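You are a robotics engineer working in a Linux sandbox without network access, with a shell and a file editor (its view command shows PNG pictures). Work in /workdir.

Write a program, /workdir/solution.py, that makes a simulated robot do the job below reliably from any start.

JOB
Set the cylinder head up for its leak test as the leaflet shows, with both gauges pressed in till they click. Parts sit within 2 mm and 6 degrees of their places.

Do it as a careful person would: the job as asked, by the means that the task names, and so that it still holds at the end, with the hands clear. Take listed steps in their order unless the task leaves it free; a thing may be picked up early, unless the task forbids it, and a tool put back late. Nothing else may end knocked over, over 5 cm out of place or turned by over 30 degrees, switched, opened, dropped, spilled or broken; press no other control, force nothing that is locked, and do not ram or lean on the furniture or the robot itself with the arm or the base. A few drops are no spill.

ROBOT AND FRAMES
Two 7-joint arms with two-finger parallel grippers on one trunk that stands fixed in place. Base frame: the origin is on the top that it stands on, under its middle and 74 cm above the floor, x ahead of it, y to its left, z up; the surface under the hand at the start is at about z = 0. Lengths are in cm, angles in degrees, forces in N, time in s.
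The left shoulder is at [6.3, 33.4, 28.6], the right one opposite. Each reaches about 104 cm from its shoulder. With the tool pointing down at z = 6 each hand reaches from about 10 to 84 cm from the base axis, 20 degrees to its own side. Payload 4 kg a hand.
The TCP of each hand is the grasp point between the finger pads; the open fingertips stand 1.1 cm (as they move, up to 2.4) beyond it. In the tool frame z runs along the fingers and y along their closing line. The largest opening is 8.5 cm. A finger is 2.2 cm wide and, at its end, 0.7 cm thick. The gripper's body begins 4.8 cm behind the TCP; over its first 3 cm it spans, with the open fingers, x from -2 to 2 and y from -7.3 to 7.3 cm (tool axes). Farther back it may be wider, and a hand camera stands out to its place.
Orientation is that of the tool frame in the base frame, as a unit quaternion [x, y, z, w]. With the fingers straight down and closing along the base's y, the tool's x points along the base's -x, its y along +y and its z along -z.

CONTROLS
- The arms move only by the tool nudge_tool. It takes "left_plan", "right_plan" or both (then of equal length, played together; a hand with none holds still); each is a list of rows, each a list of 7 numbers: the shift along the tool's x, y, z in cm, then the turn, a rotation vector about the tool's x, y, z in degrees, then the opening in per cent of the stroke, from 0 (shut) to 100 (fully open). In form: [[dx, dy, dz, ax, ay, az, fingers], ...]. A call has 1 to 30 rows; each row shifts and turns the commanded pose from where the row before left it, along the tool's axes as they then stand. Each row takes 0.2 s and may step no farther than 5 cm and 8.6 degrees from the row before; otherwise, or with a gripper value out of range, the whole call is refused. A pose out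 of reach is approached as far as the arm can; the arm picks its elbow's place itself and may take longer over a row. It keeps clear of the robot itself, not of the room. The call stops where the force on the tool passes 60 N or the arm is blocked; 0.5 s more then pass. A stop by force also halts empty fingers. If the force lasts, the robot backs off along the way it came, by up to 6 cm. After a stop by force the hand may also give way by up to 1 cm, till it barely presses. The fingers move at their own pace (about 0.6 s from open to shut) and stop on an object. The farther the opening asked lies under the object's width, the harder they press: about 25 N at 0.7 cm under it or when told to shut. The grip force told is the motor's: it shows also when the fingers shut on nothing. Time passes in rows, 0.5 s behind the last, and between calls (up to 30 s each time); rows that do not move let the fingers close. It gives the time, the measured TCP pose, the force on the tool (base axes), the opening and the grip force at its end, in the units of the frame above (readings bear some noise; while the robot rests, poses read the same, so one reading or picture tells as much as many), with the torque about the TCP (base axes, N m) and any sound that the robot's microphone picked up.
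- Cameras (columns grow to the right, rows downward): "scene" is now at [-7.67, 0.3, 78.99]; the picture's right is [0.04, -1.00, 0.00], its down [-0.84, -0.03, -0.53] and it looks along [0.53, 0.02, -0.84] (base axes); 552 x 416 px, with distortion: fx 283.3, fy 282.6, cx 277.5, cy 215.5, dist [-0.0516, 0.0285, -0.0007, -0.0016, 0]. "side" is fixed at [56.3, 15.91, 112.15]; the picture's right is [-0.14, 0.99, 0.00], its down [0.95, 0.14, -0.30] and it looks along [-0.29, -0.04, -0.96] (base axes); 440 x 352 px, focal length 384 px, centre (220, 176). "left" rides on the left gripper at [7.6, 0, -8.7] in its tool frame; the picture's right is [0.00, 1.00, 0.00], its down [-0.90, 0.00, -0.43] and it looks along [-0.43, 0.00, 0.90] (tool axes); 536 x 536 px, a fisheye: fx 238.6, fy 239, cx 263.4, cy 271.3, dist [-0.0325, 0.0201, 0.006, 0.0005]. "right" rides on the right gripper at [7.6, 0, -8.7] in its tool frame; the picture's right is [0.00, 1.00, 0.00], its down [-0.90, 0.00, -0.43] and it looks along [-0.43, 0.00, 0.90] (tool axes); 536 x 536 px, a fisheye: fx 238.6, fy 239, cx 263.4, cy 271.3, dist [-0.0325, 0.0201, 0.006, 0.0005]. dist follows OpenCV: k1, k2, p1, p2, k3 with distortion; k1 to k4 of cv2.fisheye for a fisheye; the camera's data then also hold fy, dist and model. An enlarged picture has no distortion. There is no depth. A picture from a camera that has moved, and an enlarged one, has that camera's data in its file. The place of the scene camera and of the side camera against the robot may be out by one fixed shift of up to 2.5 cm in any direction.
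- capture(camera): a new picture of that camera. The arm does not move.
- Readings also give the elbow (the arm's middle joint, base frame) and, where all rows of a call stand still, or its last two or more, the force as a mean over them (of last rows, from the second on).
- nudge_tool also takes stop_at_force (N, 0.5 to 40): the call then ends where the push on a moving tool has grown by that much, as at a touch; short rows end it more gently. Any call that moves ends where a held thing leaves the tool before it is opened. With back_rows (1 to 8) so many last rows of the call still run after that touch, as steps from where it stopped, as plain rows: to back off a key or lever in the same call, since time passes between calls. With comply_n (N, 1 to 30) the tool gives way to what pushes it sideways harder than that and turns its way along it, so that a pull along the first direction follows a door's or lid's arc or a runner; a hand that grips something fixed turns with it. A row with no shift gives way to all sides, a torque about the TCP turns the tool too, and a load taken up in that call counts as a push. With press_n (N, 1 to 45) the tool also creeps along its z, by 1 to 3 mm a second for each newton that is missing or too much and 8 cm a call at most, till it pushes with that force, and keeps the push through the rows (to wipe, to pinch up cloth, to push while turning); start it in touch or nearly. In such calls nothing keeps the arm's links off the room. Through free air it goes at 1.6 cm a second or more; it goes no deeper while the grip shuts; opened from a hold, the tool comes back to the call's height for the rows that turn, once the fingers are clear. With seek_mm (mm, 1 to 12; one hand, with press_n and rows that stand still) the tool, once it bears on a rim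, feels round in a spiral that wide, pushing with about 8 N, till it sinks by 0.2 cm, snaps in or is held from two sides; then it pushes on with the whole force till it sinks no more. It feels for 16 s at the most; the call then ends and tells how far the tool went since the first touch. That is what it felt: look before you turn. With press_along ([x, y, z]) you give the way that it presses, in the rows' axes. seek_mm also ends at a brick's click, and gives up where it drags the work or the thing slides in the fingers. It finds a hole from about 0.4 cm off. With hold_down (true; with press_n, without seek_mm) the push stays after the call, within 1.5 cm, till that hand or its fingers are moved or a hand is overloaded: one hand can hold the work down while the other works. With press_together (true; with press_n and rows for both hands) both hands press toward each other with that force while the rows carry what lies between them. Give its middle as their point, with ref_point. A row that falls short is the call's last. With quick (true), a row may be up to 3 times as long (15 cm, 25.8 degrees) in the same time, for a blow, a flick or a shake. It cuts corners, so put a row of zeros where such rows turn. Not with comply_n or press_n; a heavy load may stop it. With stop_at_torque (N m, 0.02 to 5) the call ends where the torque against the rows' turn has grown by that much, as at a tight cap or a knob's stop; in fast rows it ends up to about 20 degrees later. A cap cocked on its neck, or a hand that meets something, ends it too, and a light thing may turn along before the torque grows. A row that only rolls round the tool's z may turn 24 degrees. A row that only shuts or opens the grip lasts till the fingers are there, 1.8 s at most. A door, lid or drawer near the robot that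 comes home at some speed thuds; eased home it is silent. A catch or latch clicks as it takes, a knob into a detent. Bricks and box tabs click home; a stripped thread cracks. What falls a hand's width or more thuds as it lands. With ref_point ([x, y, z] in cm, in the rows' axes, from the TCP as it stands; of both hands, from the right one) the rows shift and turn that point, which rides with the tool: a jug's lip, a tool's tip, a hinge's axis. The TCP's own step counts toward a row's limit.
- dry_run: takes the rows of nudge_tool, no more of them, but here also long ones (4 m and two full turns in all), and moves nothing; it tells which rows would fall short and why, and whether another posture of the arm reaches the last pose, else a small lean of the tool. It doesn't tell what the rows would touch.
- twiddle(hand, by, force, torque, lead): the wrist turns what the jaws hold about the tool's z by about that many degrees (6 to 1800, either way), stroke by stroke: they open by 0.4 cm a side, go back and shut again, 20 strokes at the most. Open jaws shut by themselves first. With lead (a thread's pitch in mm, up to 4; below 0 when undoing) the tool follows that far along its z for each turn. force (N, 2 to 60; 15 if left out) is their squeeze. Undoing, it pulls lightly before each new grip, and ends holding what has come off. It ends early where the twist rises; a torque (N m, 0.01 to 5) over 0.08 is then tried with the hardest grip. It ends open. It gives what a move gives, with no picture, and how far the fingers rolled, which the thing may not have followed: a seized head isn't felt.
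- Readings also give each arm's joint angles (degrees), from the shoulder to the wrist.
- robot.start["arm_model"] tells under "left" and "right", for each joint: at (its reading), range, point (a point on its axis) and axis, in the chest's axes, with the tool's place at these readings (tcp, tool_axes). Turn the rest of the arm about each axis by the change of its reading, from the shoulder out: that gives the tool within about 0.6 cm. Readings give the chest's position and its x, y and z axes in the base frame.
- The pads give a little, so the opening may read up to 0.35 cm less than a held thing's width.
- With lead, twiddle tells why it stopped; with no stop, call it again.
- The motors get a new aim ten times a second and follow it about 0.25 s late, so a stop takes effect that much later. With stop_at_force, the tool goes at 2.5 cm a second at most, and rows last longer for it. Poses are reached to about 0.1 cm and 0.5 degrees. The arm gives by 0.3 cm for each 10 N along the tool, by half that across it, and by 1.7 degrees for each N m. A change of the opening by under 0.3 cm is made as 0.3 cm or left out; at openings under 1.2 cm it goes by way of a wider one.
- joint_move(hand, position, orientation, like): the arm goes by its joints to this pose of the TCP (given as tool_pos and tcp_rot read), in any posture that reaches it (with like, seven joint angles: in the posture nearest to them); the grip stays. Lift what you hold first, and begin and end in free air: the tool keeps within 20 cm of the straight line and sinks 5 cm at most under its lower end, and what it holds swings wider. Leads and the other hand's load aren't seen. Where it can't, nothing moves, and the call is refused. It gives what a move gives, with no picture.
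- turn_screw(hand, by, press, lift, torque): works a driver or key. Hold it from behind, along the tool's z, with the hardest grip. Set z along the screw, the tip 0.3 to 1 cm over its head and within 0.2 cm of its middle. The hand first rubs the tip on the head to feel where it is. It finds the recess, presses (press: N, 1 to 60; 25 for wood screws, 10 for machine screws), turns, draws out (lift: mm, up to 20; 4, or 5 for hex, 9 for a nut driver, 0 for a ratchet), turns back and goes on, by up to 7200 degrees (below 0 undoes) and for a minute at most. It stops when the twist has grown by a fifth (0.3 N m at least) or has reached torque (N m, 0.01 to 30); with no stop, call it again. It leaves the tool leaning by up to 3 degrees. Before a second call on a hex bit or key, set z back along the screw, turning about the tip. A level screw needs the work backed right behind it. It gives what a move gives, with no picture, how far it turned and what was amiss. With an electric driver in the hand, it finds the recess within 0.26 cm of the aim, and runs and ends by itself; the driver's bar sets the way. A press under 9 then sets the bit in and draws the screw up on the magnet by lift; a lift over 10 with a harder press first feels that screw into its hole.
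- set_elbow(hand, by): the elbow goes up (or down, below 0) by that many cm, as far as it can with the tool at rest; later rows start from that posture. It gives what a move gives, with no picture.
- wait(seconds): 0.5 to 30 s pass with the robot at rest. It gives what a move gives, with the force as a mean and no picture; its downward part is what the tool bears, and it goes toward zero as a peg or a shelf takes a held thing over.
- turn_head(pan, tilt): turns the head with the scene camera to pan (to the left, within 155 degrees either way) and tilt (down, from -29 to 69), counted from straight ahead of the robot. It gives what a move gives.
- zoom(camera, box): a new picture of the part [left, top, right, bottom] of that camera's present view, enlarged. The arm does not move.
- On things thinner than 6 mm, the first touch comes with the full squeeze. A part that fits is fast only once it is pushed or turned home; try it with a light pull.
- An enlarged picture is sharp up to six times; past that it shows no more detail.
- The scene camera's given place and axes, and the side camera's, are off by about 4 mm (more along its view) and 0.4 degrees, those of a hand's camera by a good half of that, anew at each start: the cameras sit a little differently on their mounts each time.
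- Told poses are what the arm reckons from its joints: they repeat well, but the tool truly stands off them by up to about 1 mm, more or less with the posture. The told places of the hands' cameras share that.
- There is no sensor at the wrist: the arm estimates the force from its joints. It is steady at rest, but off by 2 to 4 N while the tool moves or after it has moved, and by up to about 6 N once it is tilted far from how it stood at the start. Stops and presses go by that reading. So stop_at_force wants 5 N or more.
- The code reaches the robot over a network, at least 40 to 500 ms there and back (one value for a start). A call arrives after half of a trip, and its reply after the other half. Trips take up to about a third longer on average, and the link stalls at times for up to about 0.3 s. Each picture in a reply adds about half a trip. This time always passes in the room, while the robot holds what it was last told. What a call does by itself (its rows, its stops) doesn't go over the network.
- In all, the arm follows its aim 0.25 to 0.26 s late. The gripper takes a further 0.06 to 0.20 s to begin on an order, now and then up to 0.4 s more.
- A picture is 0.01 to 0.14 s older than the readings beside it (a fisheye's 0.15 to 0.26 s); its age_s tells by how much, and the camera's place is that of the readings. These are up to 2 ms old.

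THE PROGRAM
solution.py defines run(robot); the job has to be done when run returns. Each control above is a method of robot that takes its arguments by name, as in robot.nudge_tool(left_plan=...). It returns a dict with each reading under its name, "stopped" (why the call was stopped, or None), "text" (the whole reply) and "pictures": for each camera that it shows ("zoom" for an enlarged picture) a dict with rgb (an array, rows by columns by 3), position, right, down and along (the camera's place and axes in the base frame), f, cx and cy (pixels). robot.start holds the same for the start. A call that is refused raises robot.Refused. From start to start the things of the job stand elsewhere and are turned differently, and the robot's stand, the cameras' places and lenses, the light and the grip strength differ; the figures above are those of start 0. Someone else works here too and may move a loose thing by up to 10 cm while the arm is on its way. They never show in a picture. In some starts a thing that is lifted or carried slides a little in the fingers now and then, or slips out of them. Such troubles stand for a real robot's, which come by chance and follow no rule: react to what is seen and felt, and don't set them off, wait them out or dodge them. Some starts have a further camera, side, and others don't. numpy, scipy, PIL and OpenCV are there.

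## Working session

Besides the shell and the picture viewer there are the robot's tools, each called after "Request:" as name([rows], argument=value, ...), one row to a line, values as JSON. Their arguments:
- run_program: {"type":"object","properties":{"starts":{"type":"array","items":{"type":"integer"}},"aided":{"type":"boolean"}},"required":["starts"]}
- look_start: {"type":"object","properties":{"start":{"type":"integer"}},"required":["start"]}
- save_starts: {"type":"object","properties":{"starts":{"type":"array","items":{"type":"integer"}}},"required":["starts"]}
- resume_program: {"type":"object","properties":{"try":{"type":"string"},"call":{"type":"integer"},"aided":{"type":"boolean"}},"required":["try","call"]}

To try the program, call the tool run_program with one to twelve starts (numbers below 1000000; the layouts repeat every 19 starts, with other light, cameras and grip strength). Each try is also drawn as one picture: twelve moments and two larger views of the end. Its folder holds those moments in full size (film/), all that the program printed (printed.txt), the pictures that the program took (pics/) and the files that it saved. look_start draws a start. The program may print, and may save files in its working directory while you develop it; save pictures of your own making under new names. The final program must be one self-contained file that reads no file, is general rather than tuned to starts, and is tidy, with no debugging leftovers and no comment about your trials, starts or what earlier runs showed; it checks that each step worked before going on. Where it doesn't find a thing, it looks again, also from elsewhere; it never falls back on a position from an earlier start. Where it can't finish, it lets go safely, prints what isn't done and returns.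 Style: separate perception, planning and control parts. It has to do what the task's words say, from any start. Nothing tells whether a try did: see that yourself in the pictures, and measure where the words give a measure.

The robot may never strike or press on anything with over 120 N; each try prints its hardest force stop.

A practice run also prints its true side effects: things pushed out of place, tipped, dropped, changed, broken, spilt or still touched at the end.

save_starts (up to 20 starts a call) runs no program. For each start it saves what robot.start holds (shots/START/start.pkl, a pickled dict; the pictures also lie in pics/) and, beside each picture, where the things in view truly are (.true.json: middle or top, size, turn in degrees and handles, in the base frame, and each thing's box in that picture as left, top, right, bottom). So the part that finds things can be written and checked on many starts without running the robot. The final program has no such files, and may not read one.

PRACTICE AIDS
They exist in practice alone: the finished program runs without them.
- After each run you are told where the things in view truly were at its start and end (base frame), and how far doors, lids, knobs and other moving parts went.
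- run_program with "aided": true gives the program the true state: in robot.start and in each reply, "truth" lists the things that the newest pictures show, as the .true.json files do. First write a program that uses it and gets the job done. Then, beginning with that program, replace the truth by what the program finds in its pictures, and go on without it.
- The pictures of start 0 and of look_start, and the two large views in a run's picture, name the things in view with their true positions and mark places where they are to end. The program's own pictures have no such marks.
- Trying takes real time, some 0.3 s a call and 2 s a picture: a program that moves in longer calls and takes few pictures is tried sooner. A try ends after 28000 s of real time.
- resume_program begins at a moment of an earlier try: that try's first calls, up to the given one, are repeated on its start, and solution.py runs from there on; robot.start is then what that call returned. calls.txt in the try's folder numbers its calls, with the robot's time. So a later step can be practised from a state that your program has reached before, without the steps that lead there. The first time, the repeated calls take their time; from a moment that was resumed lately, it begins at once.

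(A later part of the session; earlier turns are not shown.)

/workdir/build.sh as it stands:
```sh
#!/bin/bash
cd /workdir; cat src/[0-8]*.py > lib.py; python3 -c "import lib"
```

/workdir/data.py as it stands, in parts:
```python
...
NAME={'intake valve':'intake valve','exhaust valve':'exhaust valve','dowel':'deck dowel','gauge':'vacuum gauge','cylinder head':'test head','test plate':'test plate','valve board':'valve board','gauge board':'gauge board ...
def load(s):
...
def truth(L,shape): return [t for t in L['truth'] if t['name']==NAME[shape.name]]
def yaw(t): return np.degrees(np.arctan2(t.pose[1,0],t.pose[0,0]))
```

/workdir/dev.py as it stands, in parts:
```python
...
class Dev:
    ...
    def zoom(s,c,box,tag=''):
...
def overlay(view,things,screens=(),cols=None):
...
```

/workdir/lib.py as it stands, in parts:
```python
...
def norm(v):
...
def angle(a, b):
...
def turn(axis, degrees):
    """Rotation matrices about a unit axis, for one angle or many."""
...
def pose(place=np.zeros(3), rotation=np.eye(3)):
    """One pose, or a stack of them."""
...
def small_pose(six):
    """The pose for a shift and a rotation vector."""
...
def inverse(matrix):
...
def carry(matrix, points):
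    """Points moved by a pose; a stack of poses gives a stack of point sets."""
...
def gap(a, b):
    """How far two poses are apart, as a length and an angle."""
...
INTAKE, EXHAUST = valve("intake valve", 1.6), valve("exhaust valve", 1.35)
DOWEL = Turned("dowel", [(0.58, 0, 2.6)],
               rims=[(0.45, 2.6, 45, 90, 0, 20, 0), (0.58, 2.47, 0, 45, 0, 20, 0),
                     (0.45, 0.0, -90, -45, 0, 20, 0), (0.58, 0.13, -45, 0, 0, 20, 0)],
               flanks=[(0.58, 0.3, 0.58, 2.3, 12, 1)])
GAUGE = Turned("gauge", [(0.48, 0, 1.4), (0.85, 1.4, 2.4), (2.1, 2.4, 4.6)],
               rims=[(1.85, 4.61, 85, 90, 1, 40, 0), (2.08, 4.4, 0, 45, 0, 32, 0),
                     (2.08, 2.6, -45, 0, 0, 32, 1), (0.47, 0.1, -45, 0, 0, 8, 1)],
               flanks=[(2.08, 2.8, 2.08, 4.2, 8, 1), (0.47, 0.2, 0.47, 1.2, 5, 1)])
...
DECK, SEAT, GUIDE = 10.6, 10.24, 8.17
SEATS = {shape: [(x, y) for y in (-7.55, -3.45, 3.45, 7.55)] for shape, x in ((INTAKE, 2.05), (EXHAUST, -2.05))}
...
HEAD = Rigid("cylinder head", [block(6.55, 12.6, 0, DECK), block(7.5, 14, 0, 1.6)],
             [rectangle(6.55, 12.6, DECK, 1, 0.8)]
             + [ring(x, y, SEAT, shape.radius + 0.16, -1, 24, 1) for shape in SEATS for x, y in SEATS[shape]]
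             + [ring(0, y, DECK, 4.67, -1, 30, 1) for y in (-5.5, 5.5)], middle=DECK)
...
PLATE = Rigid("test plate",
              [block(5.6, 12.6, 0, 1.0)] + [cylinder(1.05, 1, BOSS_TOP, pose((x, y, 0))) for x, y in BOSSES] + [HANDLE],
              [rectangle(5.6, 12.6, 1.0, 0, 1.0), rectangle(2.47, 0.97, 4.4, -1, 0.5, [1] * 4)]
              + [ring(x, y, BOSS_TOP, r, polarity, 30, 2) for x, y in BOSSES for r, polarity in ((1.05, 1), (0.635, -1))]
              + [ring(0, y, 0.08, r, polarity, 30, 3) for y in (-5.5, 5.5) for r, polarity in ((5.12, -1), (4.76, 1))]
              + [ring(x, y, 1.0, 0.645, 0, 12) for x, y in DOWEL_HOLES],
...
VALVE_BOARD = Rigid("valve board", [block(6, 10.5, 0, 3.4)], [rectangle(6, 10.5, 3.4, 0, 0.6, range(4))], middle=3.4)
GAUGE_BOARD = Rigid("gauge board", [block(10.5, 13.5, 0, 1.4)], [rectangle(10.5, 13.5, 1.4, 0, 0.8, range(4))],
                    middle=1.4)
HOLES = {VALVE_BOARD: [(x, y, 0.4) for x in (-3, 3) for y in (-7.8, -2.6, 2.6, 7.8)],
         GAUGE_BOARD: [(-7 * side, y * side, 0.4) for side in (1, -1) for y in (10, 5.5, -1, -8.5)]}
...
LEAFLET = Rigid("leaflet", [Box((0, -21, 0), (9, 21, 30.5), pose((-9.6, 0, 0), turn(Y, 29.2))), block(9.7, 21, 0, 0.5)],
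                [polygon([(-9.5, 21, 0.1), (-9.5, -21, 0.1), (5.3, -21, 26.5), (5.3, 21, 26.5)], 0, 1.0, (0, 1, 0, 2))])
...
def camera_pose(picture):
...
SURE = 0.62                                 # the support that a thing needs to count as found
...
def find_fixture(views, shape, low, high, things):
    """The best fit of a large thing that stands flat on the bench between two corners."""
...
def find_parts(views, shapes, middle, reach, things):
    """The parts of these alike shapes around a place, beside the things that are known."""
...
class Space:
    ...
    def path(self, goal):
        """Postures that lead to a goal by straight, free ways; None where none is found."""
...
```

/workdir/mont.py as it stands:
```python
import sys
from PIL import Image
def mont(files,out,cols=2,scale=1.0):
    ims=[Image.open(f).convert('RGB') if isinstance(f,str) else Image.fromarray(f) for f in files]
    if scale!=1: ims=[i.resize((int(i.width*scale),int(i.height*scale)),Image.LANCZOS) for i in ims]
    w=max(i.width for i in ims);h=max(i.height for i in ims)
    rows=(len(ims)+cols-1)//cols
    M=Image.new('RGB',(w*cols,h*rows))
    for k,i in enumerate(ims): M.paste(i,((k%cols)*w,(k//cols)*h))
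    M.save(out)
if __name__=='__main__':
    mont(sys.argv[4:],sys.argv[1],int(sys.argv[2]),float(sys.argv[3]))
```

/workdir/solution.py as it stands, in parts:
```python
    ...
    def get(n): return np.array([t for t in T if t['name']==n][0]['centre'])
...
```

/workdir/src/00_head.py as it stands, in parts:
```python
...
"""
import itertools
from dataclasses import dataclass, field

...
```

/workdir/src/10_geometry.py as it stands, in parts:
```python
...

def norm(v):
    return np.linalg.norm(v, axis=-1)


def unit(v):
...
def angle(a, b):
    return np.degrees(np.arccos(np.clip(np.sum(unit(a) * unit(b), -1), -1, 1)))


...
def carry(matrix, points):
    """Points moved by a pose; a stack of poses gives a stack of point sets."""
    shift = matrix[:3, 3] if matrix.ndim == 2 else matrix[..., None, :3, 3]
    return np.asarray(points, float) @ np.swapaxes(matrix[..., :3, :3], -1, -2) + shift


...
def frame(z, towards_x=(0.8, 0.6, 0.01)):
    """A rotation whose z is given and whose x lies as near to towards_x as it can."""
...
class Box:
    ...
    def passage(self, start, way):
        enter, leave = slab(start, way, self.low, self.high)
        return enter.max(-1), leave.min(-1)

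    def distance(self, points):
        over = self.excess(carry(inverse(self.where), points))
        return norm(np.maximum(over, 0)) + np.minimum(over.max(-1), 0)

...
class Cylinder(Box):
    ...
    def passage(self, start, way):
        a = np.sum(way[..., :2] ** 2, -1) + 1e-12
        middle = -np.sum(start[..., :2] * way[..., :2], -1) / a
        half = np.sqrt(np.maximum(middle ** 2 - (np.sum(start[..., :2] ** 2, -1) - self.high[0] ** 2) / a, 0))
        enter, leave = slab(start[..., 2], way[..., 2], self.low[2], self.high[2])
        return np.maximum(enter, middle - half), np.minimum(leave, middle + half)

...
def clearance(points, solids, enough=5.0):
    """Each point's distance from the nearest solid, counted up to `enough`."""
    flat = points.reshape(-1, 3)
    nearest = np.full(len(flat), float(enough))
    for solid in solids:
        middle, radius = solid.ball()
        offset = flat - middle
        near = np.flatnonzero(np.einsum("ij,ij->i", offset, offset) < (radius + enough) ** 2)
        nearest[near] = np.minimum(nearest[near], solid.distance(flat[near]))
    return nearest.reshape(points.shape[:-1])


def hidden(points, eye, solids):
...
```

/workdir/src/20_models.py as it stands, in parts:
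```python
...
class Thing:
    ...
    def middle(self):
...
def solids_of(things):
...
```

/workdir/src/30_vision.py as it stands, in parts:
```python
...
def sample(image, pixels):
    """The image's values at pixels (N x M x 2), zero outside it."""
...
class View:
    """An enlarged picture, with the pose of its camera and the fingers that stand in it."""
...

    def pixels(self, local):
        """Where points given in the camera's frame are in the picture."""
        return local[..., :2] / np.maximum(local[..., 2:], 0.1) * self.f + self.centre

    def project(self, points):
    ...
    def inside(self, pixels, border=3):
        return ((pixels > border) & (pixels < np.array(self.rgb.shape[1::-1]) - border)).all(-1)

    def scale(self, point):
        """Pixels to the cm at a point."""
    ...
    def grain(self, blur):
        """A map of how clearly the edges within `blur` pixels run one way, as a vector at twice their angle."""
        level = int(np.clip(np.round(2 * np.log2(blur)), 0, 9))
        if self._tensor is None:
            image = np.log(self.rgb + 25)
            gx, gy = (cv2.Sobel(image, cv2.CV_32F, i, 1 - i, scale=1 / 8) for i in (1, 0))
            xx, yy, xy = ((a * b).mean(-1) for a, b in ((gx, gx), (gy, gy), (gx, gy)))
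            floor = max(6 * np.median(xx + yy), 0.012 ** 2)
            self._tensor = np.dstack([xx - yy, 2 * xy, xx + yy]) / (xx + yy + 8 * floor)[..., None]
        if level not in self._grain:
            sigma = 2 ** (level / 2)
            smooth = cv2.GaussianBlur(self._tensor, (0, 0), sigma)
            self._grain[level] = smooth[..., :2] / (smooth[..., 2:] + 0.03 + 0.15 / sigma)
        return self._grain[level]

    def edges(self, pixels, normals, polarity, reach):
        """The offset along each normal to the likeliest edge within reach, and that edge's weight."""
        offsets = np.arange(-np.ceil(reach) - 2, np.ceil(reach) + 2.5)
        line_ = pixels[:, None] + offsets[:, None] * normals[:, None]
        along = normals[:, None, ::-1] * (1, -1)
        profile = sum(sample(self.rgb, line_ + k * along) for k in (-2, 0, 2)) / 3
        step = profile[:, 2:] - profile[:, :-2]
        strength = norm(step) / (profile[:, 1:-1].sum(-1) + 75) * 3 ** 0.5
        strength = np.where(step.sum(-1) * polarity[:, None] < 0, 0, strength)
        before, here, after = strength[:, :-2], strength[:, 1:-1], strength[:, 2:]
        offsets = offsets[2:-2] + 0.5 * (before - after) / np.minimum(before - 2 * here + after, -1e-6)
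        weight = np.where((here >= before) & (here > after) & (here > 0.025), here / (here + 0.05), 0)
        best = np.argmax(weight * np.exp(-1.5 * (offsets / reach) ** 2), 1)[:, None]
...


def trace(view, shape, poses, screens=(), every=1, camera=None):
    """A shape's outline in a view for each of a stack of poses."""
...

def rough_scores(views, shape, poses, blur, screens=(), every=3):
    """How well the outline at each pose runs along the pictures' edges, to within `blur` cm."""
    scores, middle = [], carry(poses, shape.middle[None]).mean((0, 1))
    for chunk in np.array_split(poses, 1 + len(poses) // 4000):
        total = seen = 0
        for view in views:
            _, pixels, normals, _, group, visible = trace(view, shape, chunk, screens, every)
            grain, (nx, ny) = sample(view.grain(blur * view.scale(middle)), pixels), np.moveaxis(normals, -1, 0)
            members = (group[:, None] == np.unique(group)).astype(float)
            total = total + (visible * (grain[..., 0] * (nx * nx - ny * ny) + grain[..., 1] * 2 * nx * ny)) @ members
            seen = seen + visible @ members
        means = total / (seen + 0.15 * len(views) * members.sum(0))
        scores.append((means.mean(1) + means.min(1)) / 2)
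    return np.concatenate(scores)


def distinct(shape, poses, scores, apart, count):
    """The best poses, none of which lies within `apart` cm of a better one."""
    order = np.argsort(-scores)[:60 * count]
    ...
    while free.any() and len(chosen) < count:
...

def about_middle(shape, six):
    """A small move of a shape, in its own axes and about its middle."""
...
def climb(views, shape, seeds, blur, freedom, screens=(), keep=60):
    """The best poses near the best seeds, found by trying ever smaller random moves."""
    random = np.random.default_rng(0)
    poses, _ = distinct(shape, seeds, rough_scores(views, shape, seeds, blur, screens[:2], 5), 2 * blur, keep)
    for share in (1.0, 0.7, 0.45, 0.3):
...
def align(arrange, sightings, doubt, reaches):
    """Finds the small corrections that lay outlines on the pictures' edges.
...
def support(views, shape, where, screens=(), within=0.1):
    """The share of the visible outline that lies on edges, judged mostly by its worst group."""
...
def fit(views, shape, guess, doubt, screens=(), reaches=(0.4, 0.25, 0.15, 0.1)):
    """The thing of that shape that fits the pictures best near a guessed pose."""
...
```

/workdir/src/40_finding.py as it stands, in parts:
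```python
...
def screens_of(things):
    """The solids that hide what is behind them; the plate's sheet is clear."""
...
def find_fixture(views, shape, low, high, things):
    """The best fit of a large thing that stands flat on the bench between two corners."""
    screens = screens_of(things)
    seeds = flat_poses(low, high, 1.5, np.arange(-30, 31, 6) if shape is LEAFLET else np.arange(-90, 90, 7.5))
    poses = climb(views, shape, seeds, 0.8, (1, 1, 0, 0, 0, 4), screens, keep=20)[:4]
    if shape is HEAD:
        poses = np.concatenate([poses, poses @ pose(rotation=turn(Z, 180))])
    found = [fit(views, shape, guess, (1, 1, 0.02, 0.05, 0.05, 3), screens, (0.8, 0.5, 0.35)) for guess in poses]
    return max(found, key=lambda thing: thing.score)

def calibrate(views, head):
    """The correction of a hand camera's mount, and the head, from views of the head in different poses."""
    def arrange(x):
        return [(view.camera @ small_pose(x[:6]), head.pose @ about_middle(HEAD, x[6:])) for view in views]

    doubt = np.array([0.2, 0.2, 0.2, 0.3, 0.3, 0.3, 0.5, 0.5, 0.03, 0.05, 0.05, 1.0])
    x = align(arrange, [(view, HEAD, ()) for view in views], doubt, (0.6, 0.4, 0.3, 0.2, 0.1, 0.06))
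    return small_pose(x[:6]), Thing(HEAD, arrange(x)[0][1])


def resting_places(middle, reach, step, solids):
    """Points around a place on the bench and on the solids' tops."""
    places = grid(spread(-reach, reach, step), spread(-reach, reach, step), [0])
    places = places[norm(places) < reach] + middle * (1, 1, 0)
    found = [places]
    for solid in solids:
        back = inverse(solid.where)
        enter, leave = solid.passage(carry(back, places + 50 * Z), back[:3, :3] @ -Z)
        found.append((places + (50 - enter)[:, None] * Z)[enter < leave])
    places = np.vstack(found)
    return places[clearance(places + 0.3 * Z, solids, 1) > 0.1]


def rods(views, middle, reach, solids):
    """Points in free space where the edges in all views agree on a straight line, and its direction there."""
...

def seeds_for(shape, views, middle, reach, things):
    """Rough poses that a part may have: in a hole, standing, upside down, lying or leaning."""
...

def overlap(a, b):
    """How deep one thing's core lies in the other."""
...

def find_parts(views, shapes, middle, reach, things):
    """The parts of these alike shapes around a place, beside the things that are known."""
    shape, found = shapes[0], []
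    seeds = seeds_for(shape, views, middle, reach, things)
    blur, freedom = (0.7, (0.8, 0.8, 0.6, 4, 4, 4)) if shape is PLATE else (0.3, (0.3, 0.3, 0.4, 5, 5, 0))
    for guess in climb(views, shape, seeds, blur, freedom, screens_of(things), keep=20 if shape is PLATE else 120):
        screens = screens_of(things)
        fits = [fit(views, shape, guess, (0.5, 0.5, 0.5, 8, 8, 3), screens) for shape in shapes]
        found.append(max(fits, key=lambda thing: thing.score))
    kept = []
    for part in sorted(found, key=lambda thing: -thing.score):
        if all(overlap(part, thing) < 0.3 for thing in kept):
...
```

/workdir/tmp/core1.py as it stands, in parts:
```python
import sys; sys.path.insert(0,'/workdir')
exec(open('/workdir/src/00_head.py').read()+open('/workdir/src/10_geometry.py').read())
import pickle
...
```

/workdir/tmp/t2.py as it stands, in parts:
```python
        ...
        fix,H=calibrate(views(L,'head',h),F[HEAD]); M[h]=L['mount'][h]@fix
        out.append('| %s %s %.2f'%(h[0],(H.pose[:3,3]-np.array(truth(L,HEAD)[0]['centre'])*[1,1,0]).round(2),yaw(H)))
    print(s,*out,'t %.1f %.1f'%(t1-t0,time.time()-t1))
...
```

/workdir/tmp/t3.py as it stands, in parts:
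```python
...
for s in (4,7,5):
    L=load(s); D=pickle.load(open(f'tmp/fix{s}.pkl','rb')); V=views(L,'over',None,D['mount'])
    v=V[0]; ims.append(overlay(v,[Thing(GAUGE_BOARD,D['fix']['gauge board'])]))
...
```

View /workdir/tmp/a.png

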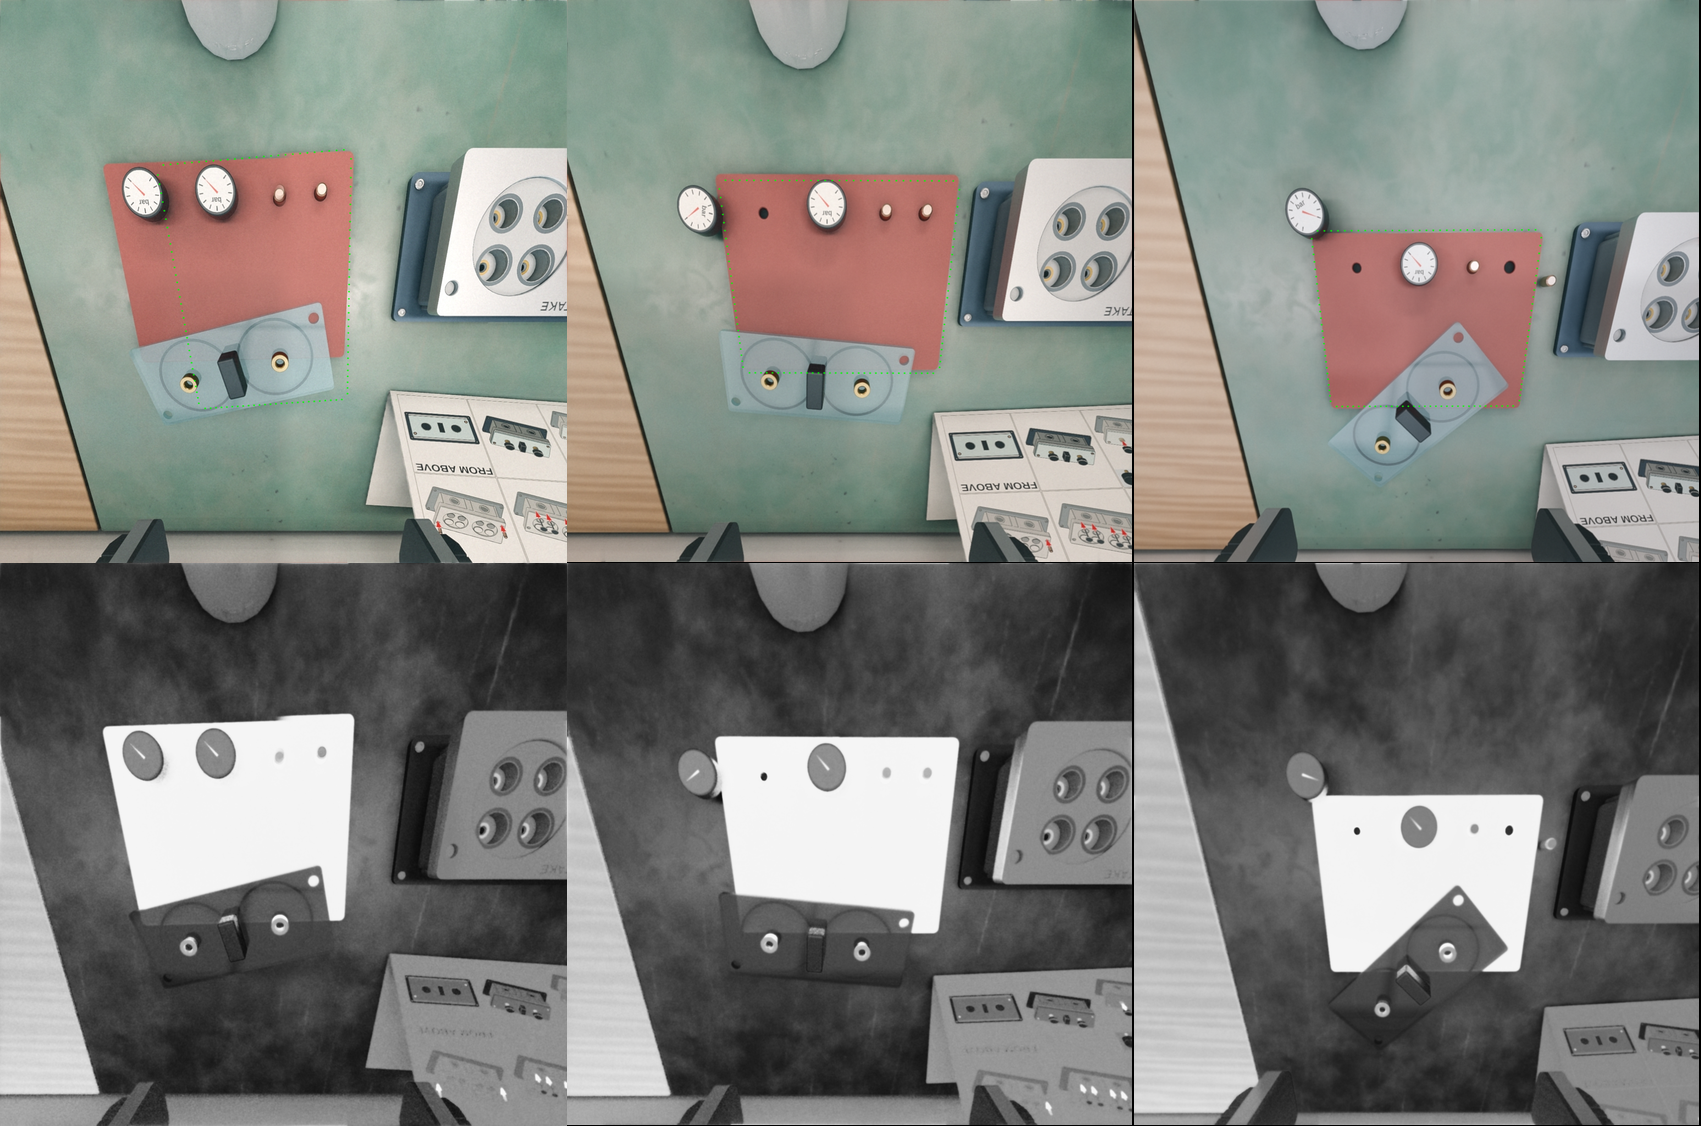

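```bash
cd /workdir && python3 - <<'E'
import json,glob,numpy as np
from lib import *
for r in ('010_start4','010_start16','010_start11'):
    fs=sorted(glob.glob(f'runs/{r}/pics/*zoom.json')); prev=None; out=[]
    for f in fs:
        p=json.load(open(f)); p=p.get('camera',p)
        c=camera_pose(p)
        if prev is not None:
            g=gap(c,prev)
            out.append('|' if g[0]>3 else '%.2f/%.2f'%g)
        prev=c
    print(r,*out); print({k:v for k,v in p.items()})
E
head -12 runs/010_start4/calls.txt
```

```text
010_start4 0.04/0.17 0.01/0.00 0.00/0.01 | 0.02/0.03 0.01/0.01 0.00/0.00 | 0.02/0.01 0.00/0.01 0.01/0.01 | | | | | 0.02/0.04 0.00/0.01 0.01/0.01 | 0.02/0.04 0.00/0.01 0.00/0.00 | 0.00/0.02 0.00/0.01 0.00/0.00 | 0.01/0.03 0.01/0.01 0.00/0.00 | 0.01/0.02 0.01/0.01 0.00/0.01 | | | | | 0.01/0.04 0.01/0.01 0.00/0.01 | 0.03/0.09 0.00/0.02 0.00/0.00 | 0.02/0.03 0.01/0.02 0.00/0.01 | 0.01/0.03 0.00/0.01 0.00/0.00 | 0.01/0.04 0.01/0.01 0.00/0.00
{'position': [29.24, -18.94, 32.85], 'right': [0.8656, 0.4564, -0.2062], 'down': [0.4535, -0.5397, 0.7092], 'along': [0.2124, -0.7074, -0.6741], 'f': 588.4, 'cx': -41.6, 'cy': 399.9, 'age_s': 0.206}
010_start16 0.02/0.05 0.01/0.03 0.02/0.03 | 0.01/0.04 0.01/0.02 0.01/0.01 | 0.01/0.02 0.03/0.05 0.01/0.01 | | | | | 0.01/0.04 0.01/0.03 0.01/0.02 | 0.01/0.01 0.00/0.01 0.00/0.01 | 0.01/0.01 0.01/0.01 0.00/0.01 | 0.01/0.01 0.01/0.01 0.01/0.01 | 0.02/0.03 0.01/0.01 0.01/0.02 | | | | | 0.02/0.05 0.01/0.04 0.01/0.03 | 0.01/0.01 0.01/0.03 0.01/0.01 | 0.02/0.03 0.01/0.02 0.01/0.02 | 0.00/0.01 0.00/0.00 0.00/0.01 | 0.08/0.19 0.03/0.08 0.06/0.14
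{'position': [36.59, -11.73, 32.86], 'right': [0.8659, -0.4557, 0.2063], 'down': [-0.4521, -0.5365, 0.7126], 'along': [-0.2139, -0.7103, -0.6706], 'f': 588.1, 'cx': 78.2, 'cy': 399.7, 'age_s': 0.23}
010_start11 0.01/0.03 0.00/0.00 0.01/0.01 | 0.01/0.02 0.00/0.01 0.00/0.01 | 0.01/0.01 0.00/0.01 0.00/0.00 | | | | | 0.01/0.04 0.00/0.01 0.00/0.01 | 0.01/0.03 0.00/0.00 0.00/0.01 | 0.01/0.04 0.00/0.01 0.00/0.01 | 0.01/0.04 0.01/0.01 0.01/0.00 | 0.01/0.03 0.01/0.00 0.00/0.01 | | | | | 0.02/0.03 0.01/0.01 0.01/0.01 | 0.01/0.01 0.00/0.01 0.01/0.00 | 0.01/0.03 0.00/0.01 0.00/0.01 | 0.01/0.02 0.00/0.01 0.00/0.01 | 0.00/0.03 0.01/0.01 0.00/0.01
{'position': [25.03, -12.8, 32.86], 'right': [0.0014, 0.9103, -0.4138], 'down': [0.9033, 0.1764, 0.3912], 'along': [0.4291, -0.3743, -0.822], 'f': 673.8, 'cx': -128.6, 'cy': 410.8, 'age_s': 0.247}
1 1.5 s nudge_tool
2 2.4 s nudge_tool
3 5.2 s joint_move
4 5.5 s zoom
5 5.9 s zoom
6 6.3 s zoom
7 6.7 s zoom
8 7.2 s capture
9 9.7 s joint_move
10 9.9 s zoom
11 10.3 s zoom
12 10.7 s zoom
```

```bash
cd /workdir && python3 - <<'E'
p='src/30_vision.py'; s=open(p).read()
s=s.replace('''    def pixels(self, local):''','''    def reddened(self):
        """The same view with red as white and all else dark."""
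        red, green = self.rgb[..., :1], self.rgb[..., 1:2]
        grey = 128 + 120 * np.tanh(10 * (red - green) / (red + green + 20))
        return View(dict(self.picture, rgb=np.repeat(grey, 3, 2)), self.camera, self.fingers)

    def pixels(self, local):''')
open(p,'w').write(s)
p='src/40_finding.py'; s=open(p).read()
s=s.replace('''    screens = screens_of(things)
    seeds = flat_poses''','''    screens = screens_of(things)
    if shape in HOLES:
        views = views + [view.reddened() for view in views]
    seeds = flat_poses''')
s=s.replace('''    if shape is HEAD:
        poses = np.concatenate([poses, poses @ pose(rotation=turn(Z, 180))])
''','')
a=s.index('def calibrate'); b=s.index('def resting_places')
s=s[:a]+'''def calibrate(views, head):
    """The correction of a hand camera's mount, and the head, from views of the head in different poses.

    The head is tried both ways round: its intake seats are the wider ones.
    """
    doubt, results = np.array([0.2, 0.2, 0.2, 0.3, 0.3, 0.3, 0.5, 0.5, 0.03, 0.05, 0.05, 1.0]), []
    for guess in head.pose @ pose(rotation=turn(Z, [0, 180])):
        def arrange(x):
            return [(view.camera @ small_pose(x[:6]), guess @ about_middle(HEAD, x[6:])) for view in views]

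        x = align(arrange, [(view, HEAD, ()) for view in views], doubt, (0.6, 0.4, 0.3, 0.2, 0.1, 0.06))
        score = np.mean([support([view], HEAD, view.camera @ inverse(camera) @ where, within=0.08)
                         for view, (camera, where) in zip(views, arrange(x))])
        results.append((small_pose(x[:6]), Thing(HEAD, arrange(x)[0][1], score)))
    return max(results, key=lambda result: result[1].score)


'''+s[b:]
open(p,'w').write(s)
s=open('tmp/t2.py').read()
s=s.replace("out.append('| %s %s %.2f'%(h[0],","out.append('| %s %.2f %s %.2f'%(h[0],H.score,")
open('tmp/t2.py','w').write(s)
E
./build.sh;  export OMP_NUM_THREADS=1; python3 tmp/t2.py $(seq 0 9) > tmp/o1 & python3 tmp/t2.py $(seq 10 18) > tmp/o2; wait; cat tmp/o1 tmp/o2 | cut -c1-12,33-
```

```text
0 cylin 0.84alve 0.79 [-0.24 -0.09] 0.0 gauge 0.72 [0.26 0.47] 0.3 leafl 0.80 [-0.32 -0.08] -0.4 | l 0.96 [ 0.05 -0.03 -0.  ] -0.06 | r 0.88 [ 0.04 -0.03 -0.01] -0.05 t 10.0 0.4
1 cylin 0.99alve 0.72 [ 0.08 -0.39] 0.2 gauge 0.85 [-0.    0.07] -0.4 leafl 0.90 [ 0.1  -0.13] 0.7 | l 0.96 [-0.07 -0.04 -0.01] 0.20 | r 0.86 [ 0.05 -0.08 -0.02] 0.08 t 8.4 0.3
2 cylin 0.99alve 0.89 [-0.05 -0.18] -0.2 gauge 0.97 [ 0.09 -0.07] -0.3 leafl 0.93 [-0.22 -0.13] 0.8 | l 0.95 [ 0.11  0.07 -0.  ] 0.18 | r 0.89 [ 0.11 -0.07 -0.01] -0.13 t 8.4 0.3
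3 cylin 0.90alve 0.78 [-0.02 -0.12] 0.0 gauge 0.85 [-0.37  0.13] -0.8 leafl 0.92 [-0.19 -0.03] -0.0 | l 0.86 [ 0.04  0.03 -0.01] -0.09 | r 0.90 [ 0.04  0.02 -0.01] -0.07 t 8.1 0.3
4 cylin 0.93valve 0.90 [ 0.26 -0.3 ] -0.0 gauge 0.57 [-0.84  0.03] -4.7 leafl 0.93 [ 0.01 -0.3 ] -0.6 | l 0.95 [ 0.08 -0.04 -0.02] -0.13 | r 0.91 [ 0.06  0.02 -0.01] 0.06 t 8.7 0.3
5 cylin 0.89valve 0.74 [-0.07 -0.19] 0.0 gauge 0.69 [-0.7  -0.13] -0.4 leafl 0.94 [-0.11 -0.17] 0.4 | l 0.95 [ 0.11 -0.04 -0.01] 0.04 | r 0.88 [-0.02 -0.11 -0.  ] -0.18 t 7.9 0.3
6 cylin 0.99valve 0.81 [ 0.02 -0.27] 0.1 gauge 0.97 [-0.07 -0.19] -0.0 leafl 0.95 [-0.21 -0.29] 0.2 | l 0.95 [ 0.02 -0.06 -0.01] -0.18 | r 0.95 [ 0.02 -0.03 -0.02] 0.04 t 8.4 0.3
7 cylin 0.93alve 0.70 [-0.15  0.39] 0.2 gauge 0.70 [0.27 0.22] 0.1 leafl 0.96 [ 0.19 -0.  ] -0.9 | l 0.95 [-0.02  0.03  0.  ] -0.08 | r 0.92 [-0.06 -0.09 -0.02] 0.27 t 8.3 0.4
8 cylin 0.93alve 0.75 [-0.28 -0.02] 0.5 gauge 0.83 [0.36 0.4 ] 0.5 leafl 0.96 [-0.24  0.02] 0.5 | l 0.93 [ 0.02 -0.12 -0.01] 0.09 | r 0.93 [-0.09  0.01 -0.02] 0.29 t 8.3 0.3
9 cylin 0.81valve 0.80 [ 0.24 -0.26] -0.5 gauge 0.86 [0.02 0.27] 0.4 leafl 0.70 [-0.06 -0.33] -0.2 | l 0.96 [0.09 0.01 0.  ] -0.04 | r 0.93 [ 0.04  0.01 -0.02] 0.06 t 8.2 0.3
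10 cylin 0.9alve 0.85 [0.19 0.15] -0.1 gauge 0.80 [0.17 0.02] -0.1 leafl 0.93 [0.17 0.19] 0.1 | l 0.96 [-0.   -0.07 -0.  ] 0.00 | r 0.90 [ 0.06  0.05 -0.02] -0.11 t 8.8 0.3
11 cylin 0.9 valve 0.77 [ 0.19 -0.22] -0.0 gauge 0.68 [-0.38 -0.16] -0.7 leafl 0.96 [-0.   -0.12] 0.3 | l 0.96 [ 0.09 -0.07 -0.01] -0.05 | r 0.94 [ 0.02 -0.16 -0.01] -0.06 t 8.8 0.3
12 cylin 0.9valve 0.77 [-0.38 -0.18] -0.3 gauge 0.78 [-0.06 -0.36] -0.0 leafl 0.92 [-0.39 -0.24] 0.7 | l 0.84 [ 0.05 -0.06 -0.  ] 0.08 | r 0.83 [ 0.05 -0.   -0.02] -0.12 t 8.0 0.3
13 cylin 0.9alve 0.87 [0.13 0.01] -0.2 gauge 0.81 [0.06 0.02] -0.3 leafl 0.96 [0.04 0.12] -0.2 | l 0.96 [-0.02 -0.07 -0.01] 0.05 | r 0.95 [ 0.02 -0.02 -0.01] -0.09 t 7.8 0.3
14 cylin 0.9lve 0.80 [-0.06 -0.04] 0.3 gauge 0.73 [-0.26 -0.21] 0.5 leafl 0.95 [-0.16  0.  ] 0.7 | l 0.96 [ 0.08 -0.05 -0.01] 0.09 | r 0.95 [ 0.   -0.03 -0.02] -0.13 t 8.4 0.3
15 cylin 0.9 valve 0.82 [ 0.02 -0.23] -0.2 gauge 0.95 [-0.05  0.2 ] 0.2 leafl 0.93 [-0.33 -0.28] -0.9 | l 0.94 [-0.05 -0.17 -0.  ] -0.26 | r 0.89 [-0.09  0.01 -0.02] 0.19 t 8.2 0.3
16 cylin 0.9 valve 0.77 [ 0.07 -0.19] -0.5 gauge 0.71 [ 0.13 -0.15] -0.2 leafl 0.95 [ 0.03 -0.26] 0.3 | l 0.96 [-0.08 -0.14 -0.  ] -0.39 | r 0.89 [ 0.02 -0.08 -0.02] -0.16 t 8.4 0.3
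17 cylin 0.8 valve 0.62 [-0.21  0.24] -0.3 gauge 0.74 [ 0.22 -0.01] -0.1 leafl 0.63 [-0.31  0.06] 0.5 | l 0.82 [-0.05  0.11  0.01] -0.29 | r 0.94 [-0.07  0.01 -0.02] -0.06 t 8.5 0.3
18 cylin 0.9lve 0.87 [ 0.17 -0.08] -0.2 gauge 0.57 [0.24 0.33] 0.0 leafl 0.93 [ 0.04 -0.02] -0.1 | l 0.96 [-0.01 -0.16 -0.02] -0.08 | r 0.90 [ 0.03 -0.09  0.  ] -0.29 t 8.3 0.3
```

```bash
cd /workdir && cat > tmp/t4.py <<'E'
import sys; sys.path.insert(0,'/workdir')
from data import *
def report(L,shapes,found):
    T=[t for sh in shapes for t in truth(L,sh)]; used=set(); good=[]; bad=[]
    for p in found:
        c=carry(p.pose,[0,0,2.25]) if p.shape is PLATE else p.middle
        d=[norm(c-t['centre']) for t in T]; i=int(np.argmin(d)); tilt=angle(p.axis,Z)
        dt=min(abs(tilt-T[i]['tilt']),abs(180-tilt-T[i]['tilt']))
        if d[i]<0.5 and i not in used and dt<6:
            used.add(i); good.append('%.2f%s'%(p.score,'' if T[i]['name']==NAME[p.shape.name] else 'KIND')+('(%.2f,%.0f)'%(d[i],dt) if d[i]>.2 or dt>2.5 else ''))
        else: bad.append('%.2f@%s/%.0f'%(p.score,p.middle.round().astype(int).tolist(),tilt))
    return '%s: %s MISS%s false %s'%(shapes[0].name[:5],' '.join(good),[(T[i]['centre'],T[i]['tilt']) for i in range(len(T)) if i not in used],' '.join(bad[:2]))
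which=sys.argv[1]
for s in map(int,sys.argv[2:]):
    L=load(s); D=pickle.load(open(f'tmp/fix{s}.pkl','rb')); F=D['fix']
    things=[Thing(HEAD,D['head']),Thing(LEAFLET,F['leaflet'])]
    for tag,board,kinds in(('valve',VALVE_BOARD,[(INTAKE,EXHAUST)]),('gauge',GAUGE_BOARD,[(PLATE,),(GAUGE,),(DOWEL,)])):
        if tag[0] not in which: continue
        t0=time.time(); V=views(L,tag,None,D['mount']); c=F[board.name][:3,3]
        b=find_fixture(V,board,c-4,c+4,things); things.append(b); tr=truth(L,board)[0]
        print(s,tag,'%.2f'%b.score,(b.pose[:2,3]-tr['centre'][:2]).round(2),'%.1f'%((yaw(b)-tr['yaw'])%180-90),'t%.0f'%(time.time()-t0),end=' ')
        for shapes in kinds:
            t0=time.time(); found=find_parts(V,shapes,c,25,things)
            print(report(L,shapes,found).replace(' MISS[]',''),'t%.0f'%(time.time()-t0),end=' ')
            things+=[p for p in found if p.score>SURE]
        print(flush=True)
        if len(sys.argv)==3: mont([overlay(v,things[2:],screens_of(things[:1])) for v in V],f'tmp/{tag[0]}.png',3,.62)
E
export OMP_NUM_THREADS=1; python3 tmp/t4.py v 12 & python3 tmp/t4.py g 15; wait
```

```text
12 valve 0.87 [-0.   -0.08] -0.3 t7 intak: 0.87 0.76 0.61KIND MISS[([20.9, 41.5, 4.8], 0), ([26.9, 36.3, 4.8], 0), ([24.7, 47.6, 0.8], 83), ([26.8, 31.1, 4.8], 0), ([20.8, 25.9, 4.8], 0)] false 0.68@[25, 47, 2]/97 0.65@[45, 30, 6]/87 t13 
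15 gauge 0.95 [-0.06  0.03] 0.1 t6 test : 0.54 false 0.14@[33, -27, 3]/1 t9 gauge: 0.92 0.85(0.24,2) false 0.37@[38, -8, 2]/166 0.21@[8, -31, 1]/70 t15 dowel: 0.95 0.89 false 0.67@[25, -7, 0]/4 0.65@[26, -5, 2]/167 t15 
```

```bash
cd /workdir && export OMP_NUM_THREADS=1; python3 -m cProfile -s tottime tmp/t4.py g 15 | head -32
```

```text
15 gauge 0.95 [-0.06  0.03] 0.1 t6 test : 0.54 false 0.14@[33, -27, 3]/1 t8 gauge: 0.92 0.85(0.24,2) false 0.37@[38, -8, 2]/166 0.21@[8, -31, 1]/70 t11 dowel: 0.95 0.89 false 0.67@[25, -7, 0]/4 0.65@[26, -5, 2]/167 t12 
         3566932 function calls (3549854 primitive calls) in 38.721 seconds

   Ordered by: internal time

   ncalls  tottime  percall  cumtime  percall filename:lineno(function)
   120226   11.847    0.000   11.847    0.000 {method 'reduce' of 'numpy.ufunc' objects}
   106175    4.575    0.000    4.755    0.000 lib.py:67(carry)
    38445    3.326    0.000    3.332    0.000 lib.py:107(slab)
       65    3.144    0.048    3.144    0.048 {GaussianBlur}
    16940    1.702    0.000    1.702    0.000 lib.py:450(pixels)
     2165    1.522    0.001    5.193    0.002 lib.py:267(outline)
    38430    1.436    0.000   18.516    0.000 lib.py:142(hides)
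       34    1.126    0.033    1.126    0.033 {method 'encode' of 'ImagingEncoder' objects}
     2590    1.047    0.000   27.879    0.011 lib.py:498(trace)
     6370    1.022    0.000    1.022    0.000 {remap}
      445    1.020    0.002    4.984    0.011 lib.py:467(grain)
     7565    1.001    0.000    2.398    0.000 lib.py:163(passage)
       20    0.549    0.027   31.986    1.599 lib.py:511(rough_scores)
    58839    0.342    0.000    0.967    0.000 lib.py:62(inverse)
     9900    0.327    0.000    0.337    0.000 shape_base.py:380(stack)
     2590    0.315    0.000    0.975    0.000 lib.py:457(inside)
    66990    0.252    0.000    0.579    0.000 lib.py:49(pose)
     2720    0.240    0.000    1.110    0.000 lib.py:31(unit)
     1975    0.231    0.000    0.836    0.000 lib.py:482(edges)
    10480    0.216    0.000    1.071    0.000 _linalg.py:2623(norm)
    11530    0.176    0.000    0.176    0.000 {method 'astype' of 'numpy.ndarray' objects}
     9004    0.148    0.000    0.148    0.000 _methods.py:98(_clip)
       40    0.140    0.004    0.722    0.018 lib.py:473(<genexpr>)
    66996    0.108    0.000    0.119    0.000 _stride_tricks_impl.py:413(_broadcast_shape)
   180622    0.100    0.000    0.425    0.000 fromnumeric.py:51(_wrapfunc)
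       10    0.100    0.010    0.100    0.010 {method 'partition' of 'numpy.ndarray' objects}
```

```bash
cd /workdir && python3 - <<'E'
p='src/00_head.py'; s=open(p).read()
s=s.replace("import itertools\n","import functools\n")
open(p,'w').write(s)
p='src/10_geometry.py'; s=open(p).read()
s=s.replace('''def norm(v):
    return np.linalg.norm(v, axis=-1)
''','''def dot(a, b):
    return np.einsum("...i,...i->...", a, b)


def norm(v):
    return np.sqrt(dot(v, v))


def largest(v):
    return functools.reduce(np.maximum, np.moveaxis(v, -1, 0))
''')
s=s.replace("np.sum(unit(a) * unit(b), -1)","dot(unit(a), unit(b))")
s=s.replace("return enter.max(-1), leave.min(-1)","return largest(enter), -largest(-leave)")
s=s.replace("np.minimum(over.max(-1), 0)","np.minimum(largest(over), 0)")
s=s.replace('''        a = np.sum(way[..., :2] ** 2, -1) + 1e-12
        middle = -np.sum(start[..., :2] * way[..., :2], -1) / a
        half = np.sqrt(np.maximum(middle ** 2 - (np.sum(start[..., :2] ** 2, -1) - self.high[0] ** 2) / a, 0))
''','''        place, run = start[..., :2], way[..., :2]
        square = dot(run, run) + 1e-12
        middle = -dot(place, run) / square
        half = np.sqrt(np.maximum(middle ** 2 - (dot(place, place) - self.high[0] ** 2) / square, 0))
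''')
s=s.replace('''        offset = flat - middle
        near = np.flatnonzero(np.einsum("ij,ij->i", offset, offset) < (radius + enough) ** 2)
''','''        near = np.flatnonzero(norm(flat - middle) < radius + enough)
''')
s=s.replace("return np.asarray(points, float) @ np.swapaxes(matrix[..., :3, :3], -1, -2) + shift","return np.asarray(points, float) @ np.swapaxes(matrix[..., :3, :3], -1, -2).copy() + shift")
open(p,'w').write(s)
p='src/30_vision.py'; s=open(p).read()
s=s.replace("return ((pixels > border) & (pixels < np.array(self.rgb.shape[1::-1]) - border)).all(-1)","half = np.array(self.rgb.shape[1::-1]) / 2\n        return largest(np.abs(pixels - half) - half) < -border")
s=s.replace('''            smooth = cv2.GaussianBlur(self._tensor, (0, 0), sigma)
''','''            shrink = max(1, int(sigma / 1.9))
            smooth = cv2.resize(self._tensor, None, fx=1 / shrink, fy=1 / shrink, interpolation=cv2.INTER_AREA)
            smooth = cv2.resize(cv2.GaussianBlur(smooth, (0, 0), sigma / shrink), None, fx=shrink, fy=shrink)
''')
s=s.replace("xx, yy, xy = ((a * b).mean(-1) for a, b in ((gx, gx), (gy, gy), (gx, gy)))","xx, yy, xy = dot(gx, gx) / 3, dot(gy, gy) / 3, dot(gx, gy) / 3")
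s=s.replace("np.median(xx + yy)","np.median((xx + yy)[::4, ::4])")
s=s.replace('''        profile = sum(sample(self.rgb, line_ + k * along) for k in (-2, 0, 2)) / 3
        step = profile[:, 2:] - profile[:, :-2]
        strength = norm(step) / (profile[:, 1:-1].sum(-1) + 75) * 3 ** 0.5
''','''        left, centre, right = (sample(self.rgb, line_ + k * along) for k in (-2, 0, 2))
        profile = (left + centre + right) / 3
        step = profile[:, 2:] - profile[:, :-2]
        strength = (norm(step) - 0.6 * norm(right - left)[:, 1:-1]) / (profile[:, 1:-1].sum(-1) + 75) * 3 ** 0.5
''')
a=s.index('def rough_scores'); b=s.index('def distinct')
s=s[:a]+'''def rough_scores(views, shape, poses, blur, screens=(), every=3):
    """How well the outline at each pose runs along the pictures' edges, to within `blur` cm."""
    scores, middle = [], carry(poses, shape.middle[None]).mean((0, 1))
    for chunk in np.array_split(poses, 1 + len(poses) // 1500):
        total = seen = 0
        for view in views:
            _, pixels, normals, _, group, visible = trace(view, shape, chunk, (), every)
            visible = visible & ~hidden(carry(chunk, shape.middle[None]), view.eye, screens)
            grain, (nx, ny) = sample(view.grain(blur * view.scale(middle)), pixels), np.moveaxis(normals, -1, 0)
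            members = (group[:, None] == shape.groups).astype(float)
            total = total + (visible * (grain[..., 0] * (nx * nx - ny * ny) + grain[..., 1] * 2 * nx * ny)) @ members
            seen = seen + visible @ members
        means = total / (seen + 0.15 * len(views) * members.sum(0) + 1e-6)
        scores.append((means.mean(1) + means.min(1)) / 2)
    return np.concatenate(scores)


'''+s[b:]
s=s.replace("screens[:2]","screens")
open(p,'w').write(s)
p='src/40_finding.py'; s=open(p).read()
a=s.index('def seeds_for'); b=s.index('def overlap')
s=s[:a]+'''def busy(views, points, blur):
    """The third of the points around which the views show the most edges."""
    strength = sum(norm(sample(view.grain(blur * view.scale(points.mean(0))), view.project(points)[:, None])[:, 0])
                   for view in views)
    return points[np.argsort(-strength)[:len(points) // 3]]


def guesses(views, shape, middle, reach, things):
    """Likely poses of a part: in a hole, standing, upside down, lying or leaning."""
    solids, screens = solids_of(thing for thing in things if isinstance(thing.shape, Rigid)), screens_of(things)
    if shape is PLATE:
        places = resting_places(middle, reach, 1.3, solids)
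        seeds = pose(places[:, None], turn(Z, np.arange(0, 180, 7.5))).reshape(-1, 4, 4)
        return climb(views, shape, seeds, 0.7, (0.8, 0.8, 0.6, 4, 4, 4), keep=20)
    places, half = resting_places(middle, reach, 0.35, solids), shape.length / 2
    middles = busy(views, places + half * Z, 0.5)
    families = [(pose(middles - half * Z), 30), (pose(middles + half * Z, turn(X, 180)), 10)]
    if shape in SEATS:
        points, ways = rods(views, middle, reach, solids)
        families.append((np.concatenate([pose(points - along * side * ways, frame(side * ways))
                                         for side in (1, -1) for along in np.arange(1, 7, 0.7)]), 80))
    else:
        middles = busy(views, resting_places(middle, reach, 0.25 + 0.25 * shape.radius, solids) + shape.radius * Z, 0.5)
        ways = turn(Z, np.arange(0, 180 if shape is DOWEL else 360, 22.5)) @ X
        families.append((np.concatenate([pose(middles - half * way, frame(way)) for way in ways]), 30))
    holes = [pose(carry(thing.pose, HOLES[thing.shape])) for thing in things if thing.shape in HOLES]
    return np.concatenate(holes + [climb(views, shape, seeds, 0.3, (0.3, 0.3, 0.4, 5, 5, 0), screens, keep)
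                                   for seeds, keep in families])


'''+s[b:]
a=s.index('def find_parts')
s=s[:a]+'''def find_parts(views, shapes, middle, reach, things):
    """The parts of these alike shapes around a place, beside the things that are known."""
    screens, found, kept = screens_of(things), [], []
    for guess in guesses(views, shapes[0], middle, reach, things):
        fits = [fit(views, shape, guess, (0.5, 0.5, 0.5, 8, 8, 3), screens) for shape in shapes]
        found.append(max(fits, key=lambda thing: thing.score))
    for part in sorted(found, key=lambda thing: -thing.score):
        if all(overlap(part, thing) < 0.3 for thing in kept):
            kept.append(part)
    return kept
'''
s=s.replace('''    places = np.vstack(found)
''','''    places = np.vstack(found)
    places = places[places[:, 2] < DECK + 2]
''')
open(p,'w').write(s)
E
./build.sh; export OMP_NUM_THREADS=1; python3 tmp/t4.py v 12 &  python3 -m cProfile -s tottime tmp/t4.py g 15 | head -22; wait
```

```text
12 valve 0.83 [-0.   -0.08] -0.3 t2 intak: 0.86 0.81 0.77 0.67 0.67 0.66 0.66 0.58KIND false 0.56@[45, 30, 5]/94 0.52@[45, 30, 6]/86 t6 
15 gauge 0.90 [-0.06  0.03] 0.1 t2 test : 0.54 false  t3 gauge: 0.92 0.83(0.27,3) false 0.20@[39, -25, 2]/8 0.18@[47, -33, 1]/4 t4 dowel: 0.92 0.82 false 0.50@[25, -35, 2]/0 0.45@[22, -40, 1]/83 t4 
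         4663417 function calls (4646338 primitive calls) in 14.433 seconds

   Ordered by: internal time

   ncalls  tottime  percall  cumtime  percall filename:lineno(function)
       34    1.446    0.043    1.446    0.043 {method 'encode' of 'ImagingEncoder' objects}
    95188    1.229    0.000    1.484    0.000 lib.py:75(carry)
      560    0.958    0.002    1.772    0.003 lib.py:476(grain)
    14470    0.845    0.000    0.845    0.000 lib.py:458(pixels)
     5570    0.780    0.000    0.780    0.000 {remap}
    34605    0.723    0.000    0.729    0.000 lib.py:115(slab)
     1845    0.597    0.000    1.456    0.001 lib.py:275(outline)
    34830    0.503    0.000    0.503    0.000 {built-in method numpy._core._multiarray_umath.c_einsum}
     2325    0.496    0.000    6.807    0.003 lib.py:510(trace)
    34580    0.440    0.000    3.796    0.000 lib.py:150(hides)
       68    0.368    0.005    0.368    0.005 {GaussianBlur}
     2325    0.324    0.000    0.417    0.000 lib.py:465(inside)
    57570    0.279    0.000    0.279    0.000 {built-in method _functools.reduce}
    52400    0.247    0.000    0.761    0.000 lib.py:70(inverse)
   116574    0.246    0.000    0.387    0.000 numeric.py:1420(normalize_axis_tuple)
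       40    0.239    0.006    7.319    0.183 lib.py:523(rough_scores)
```

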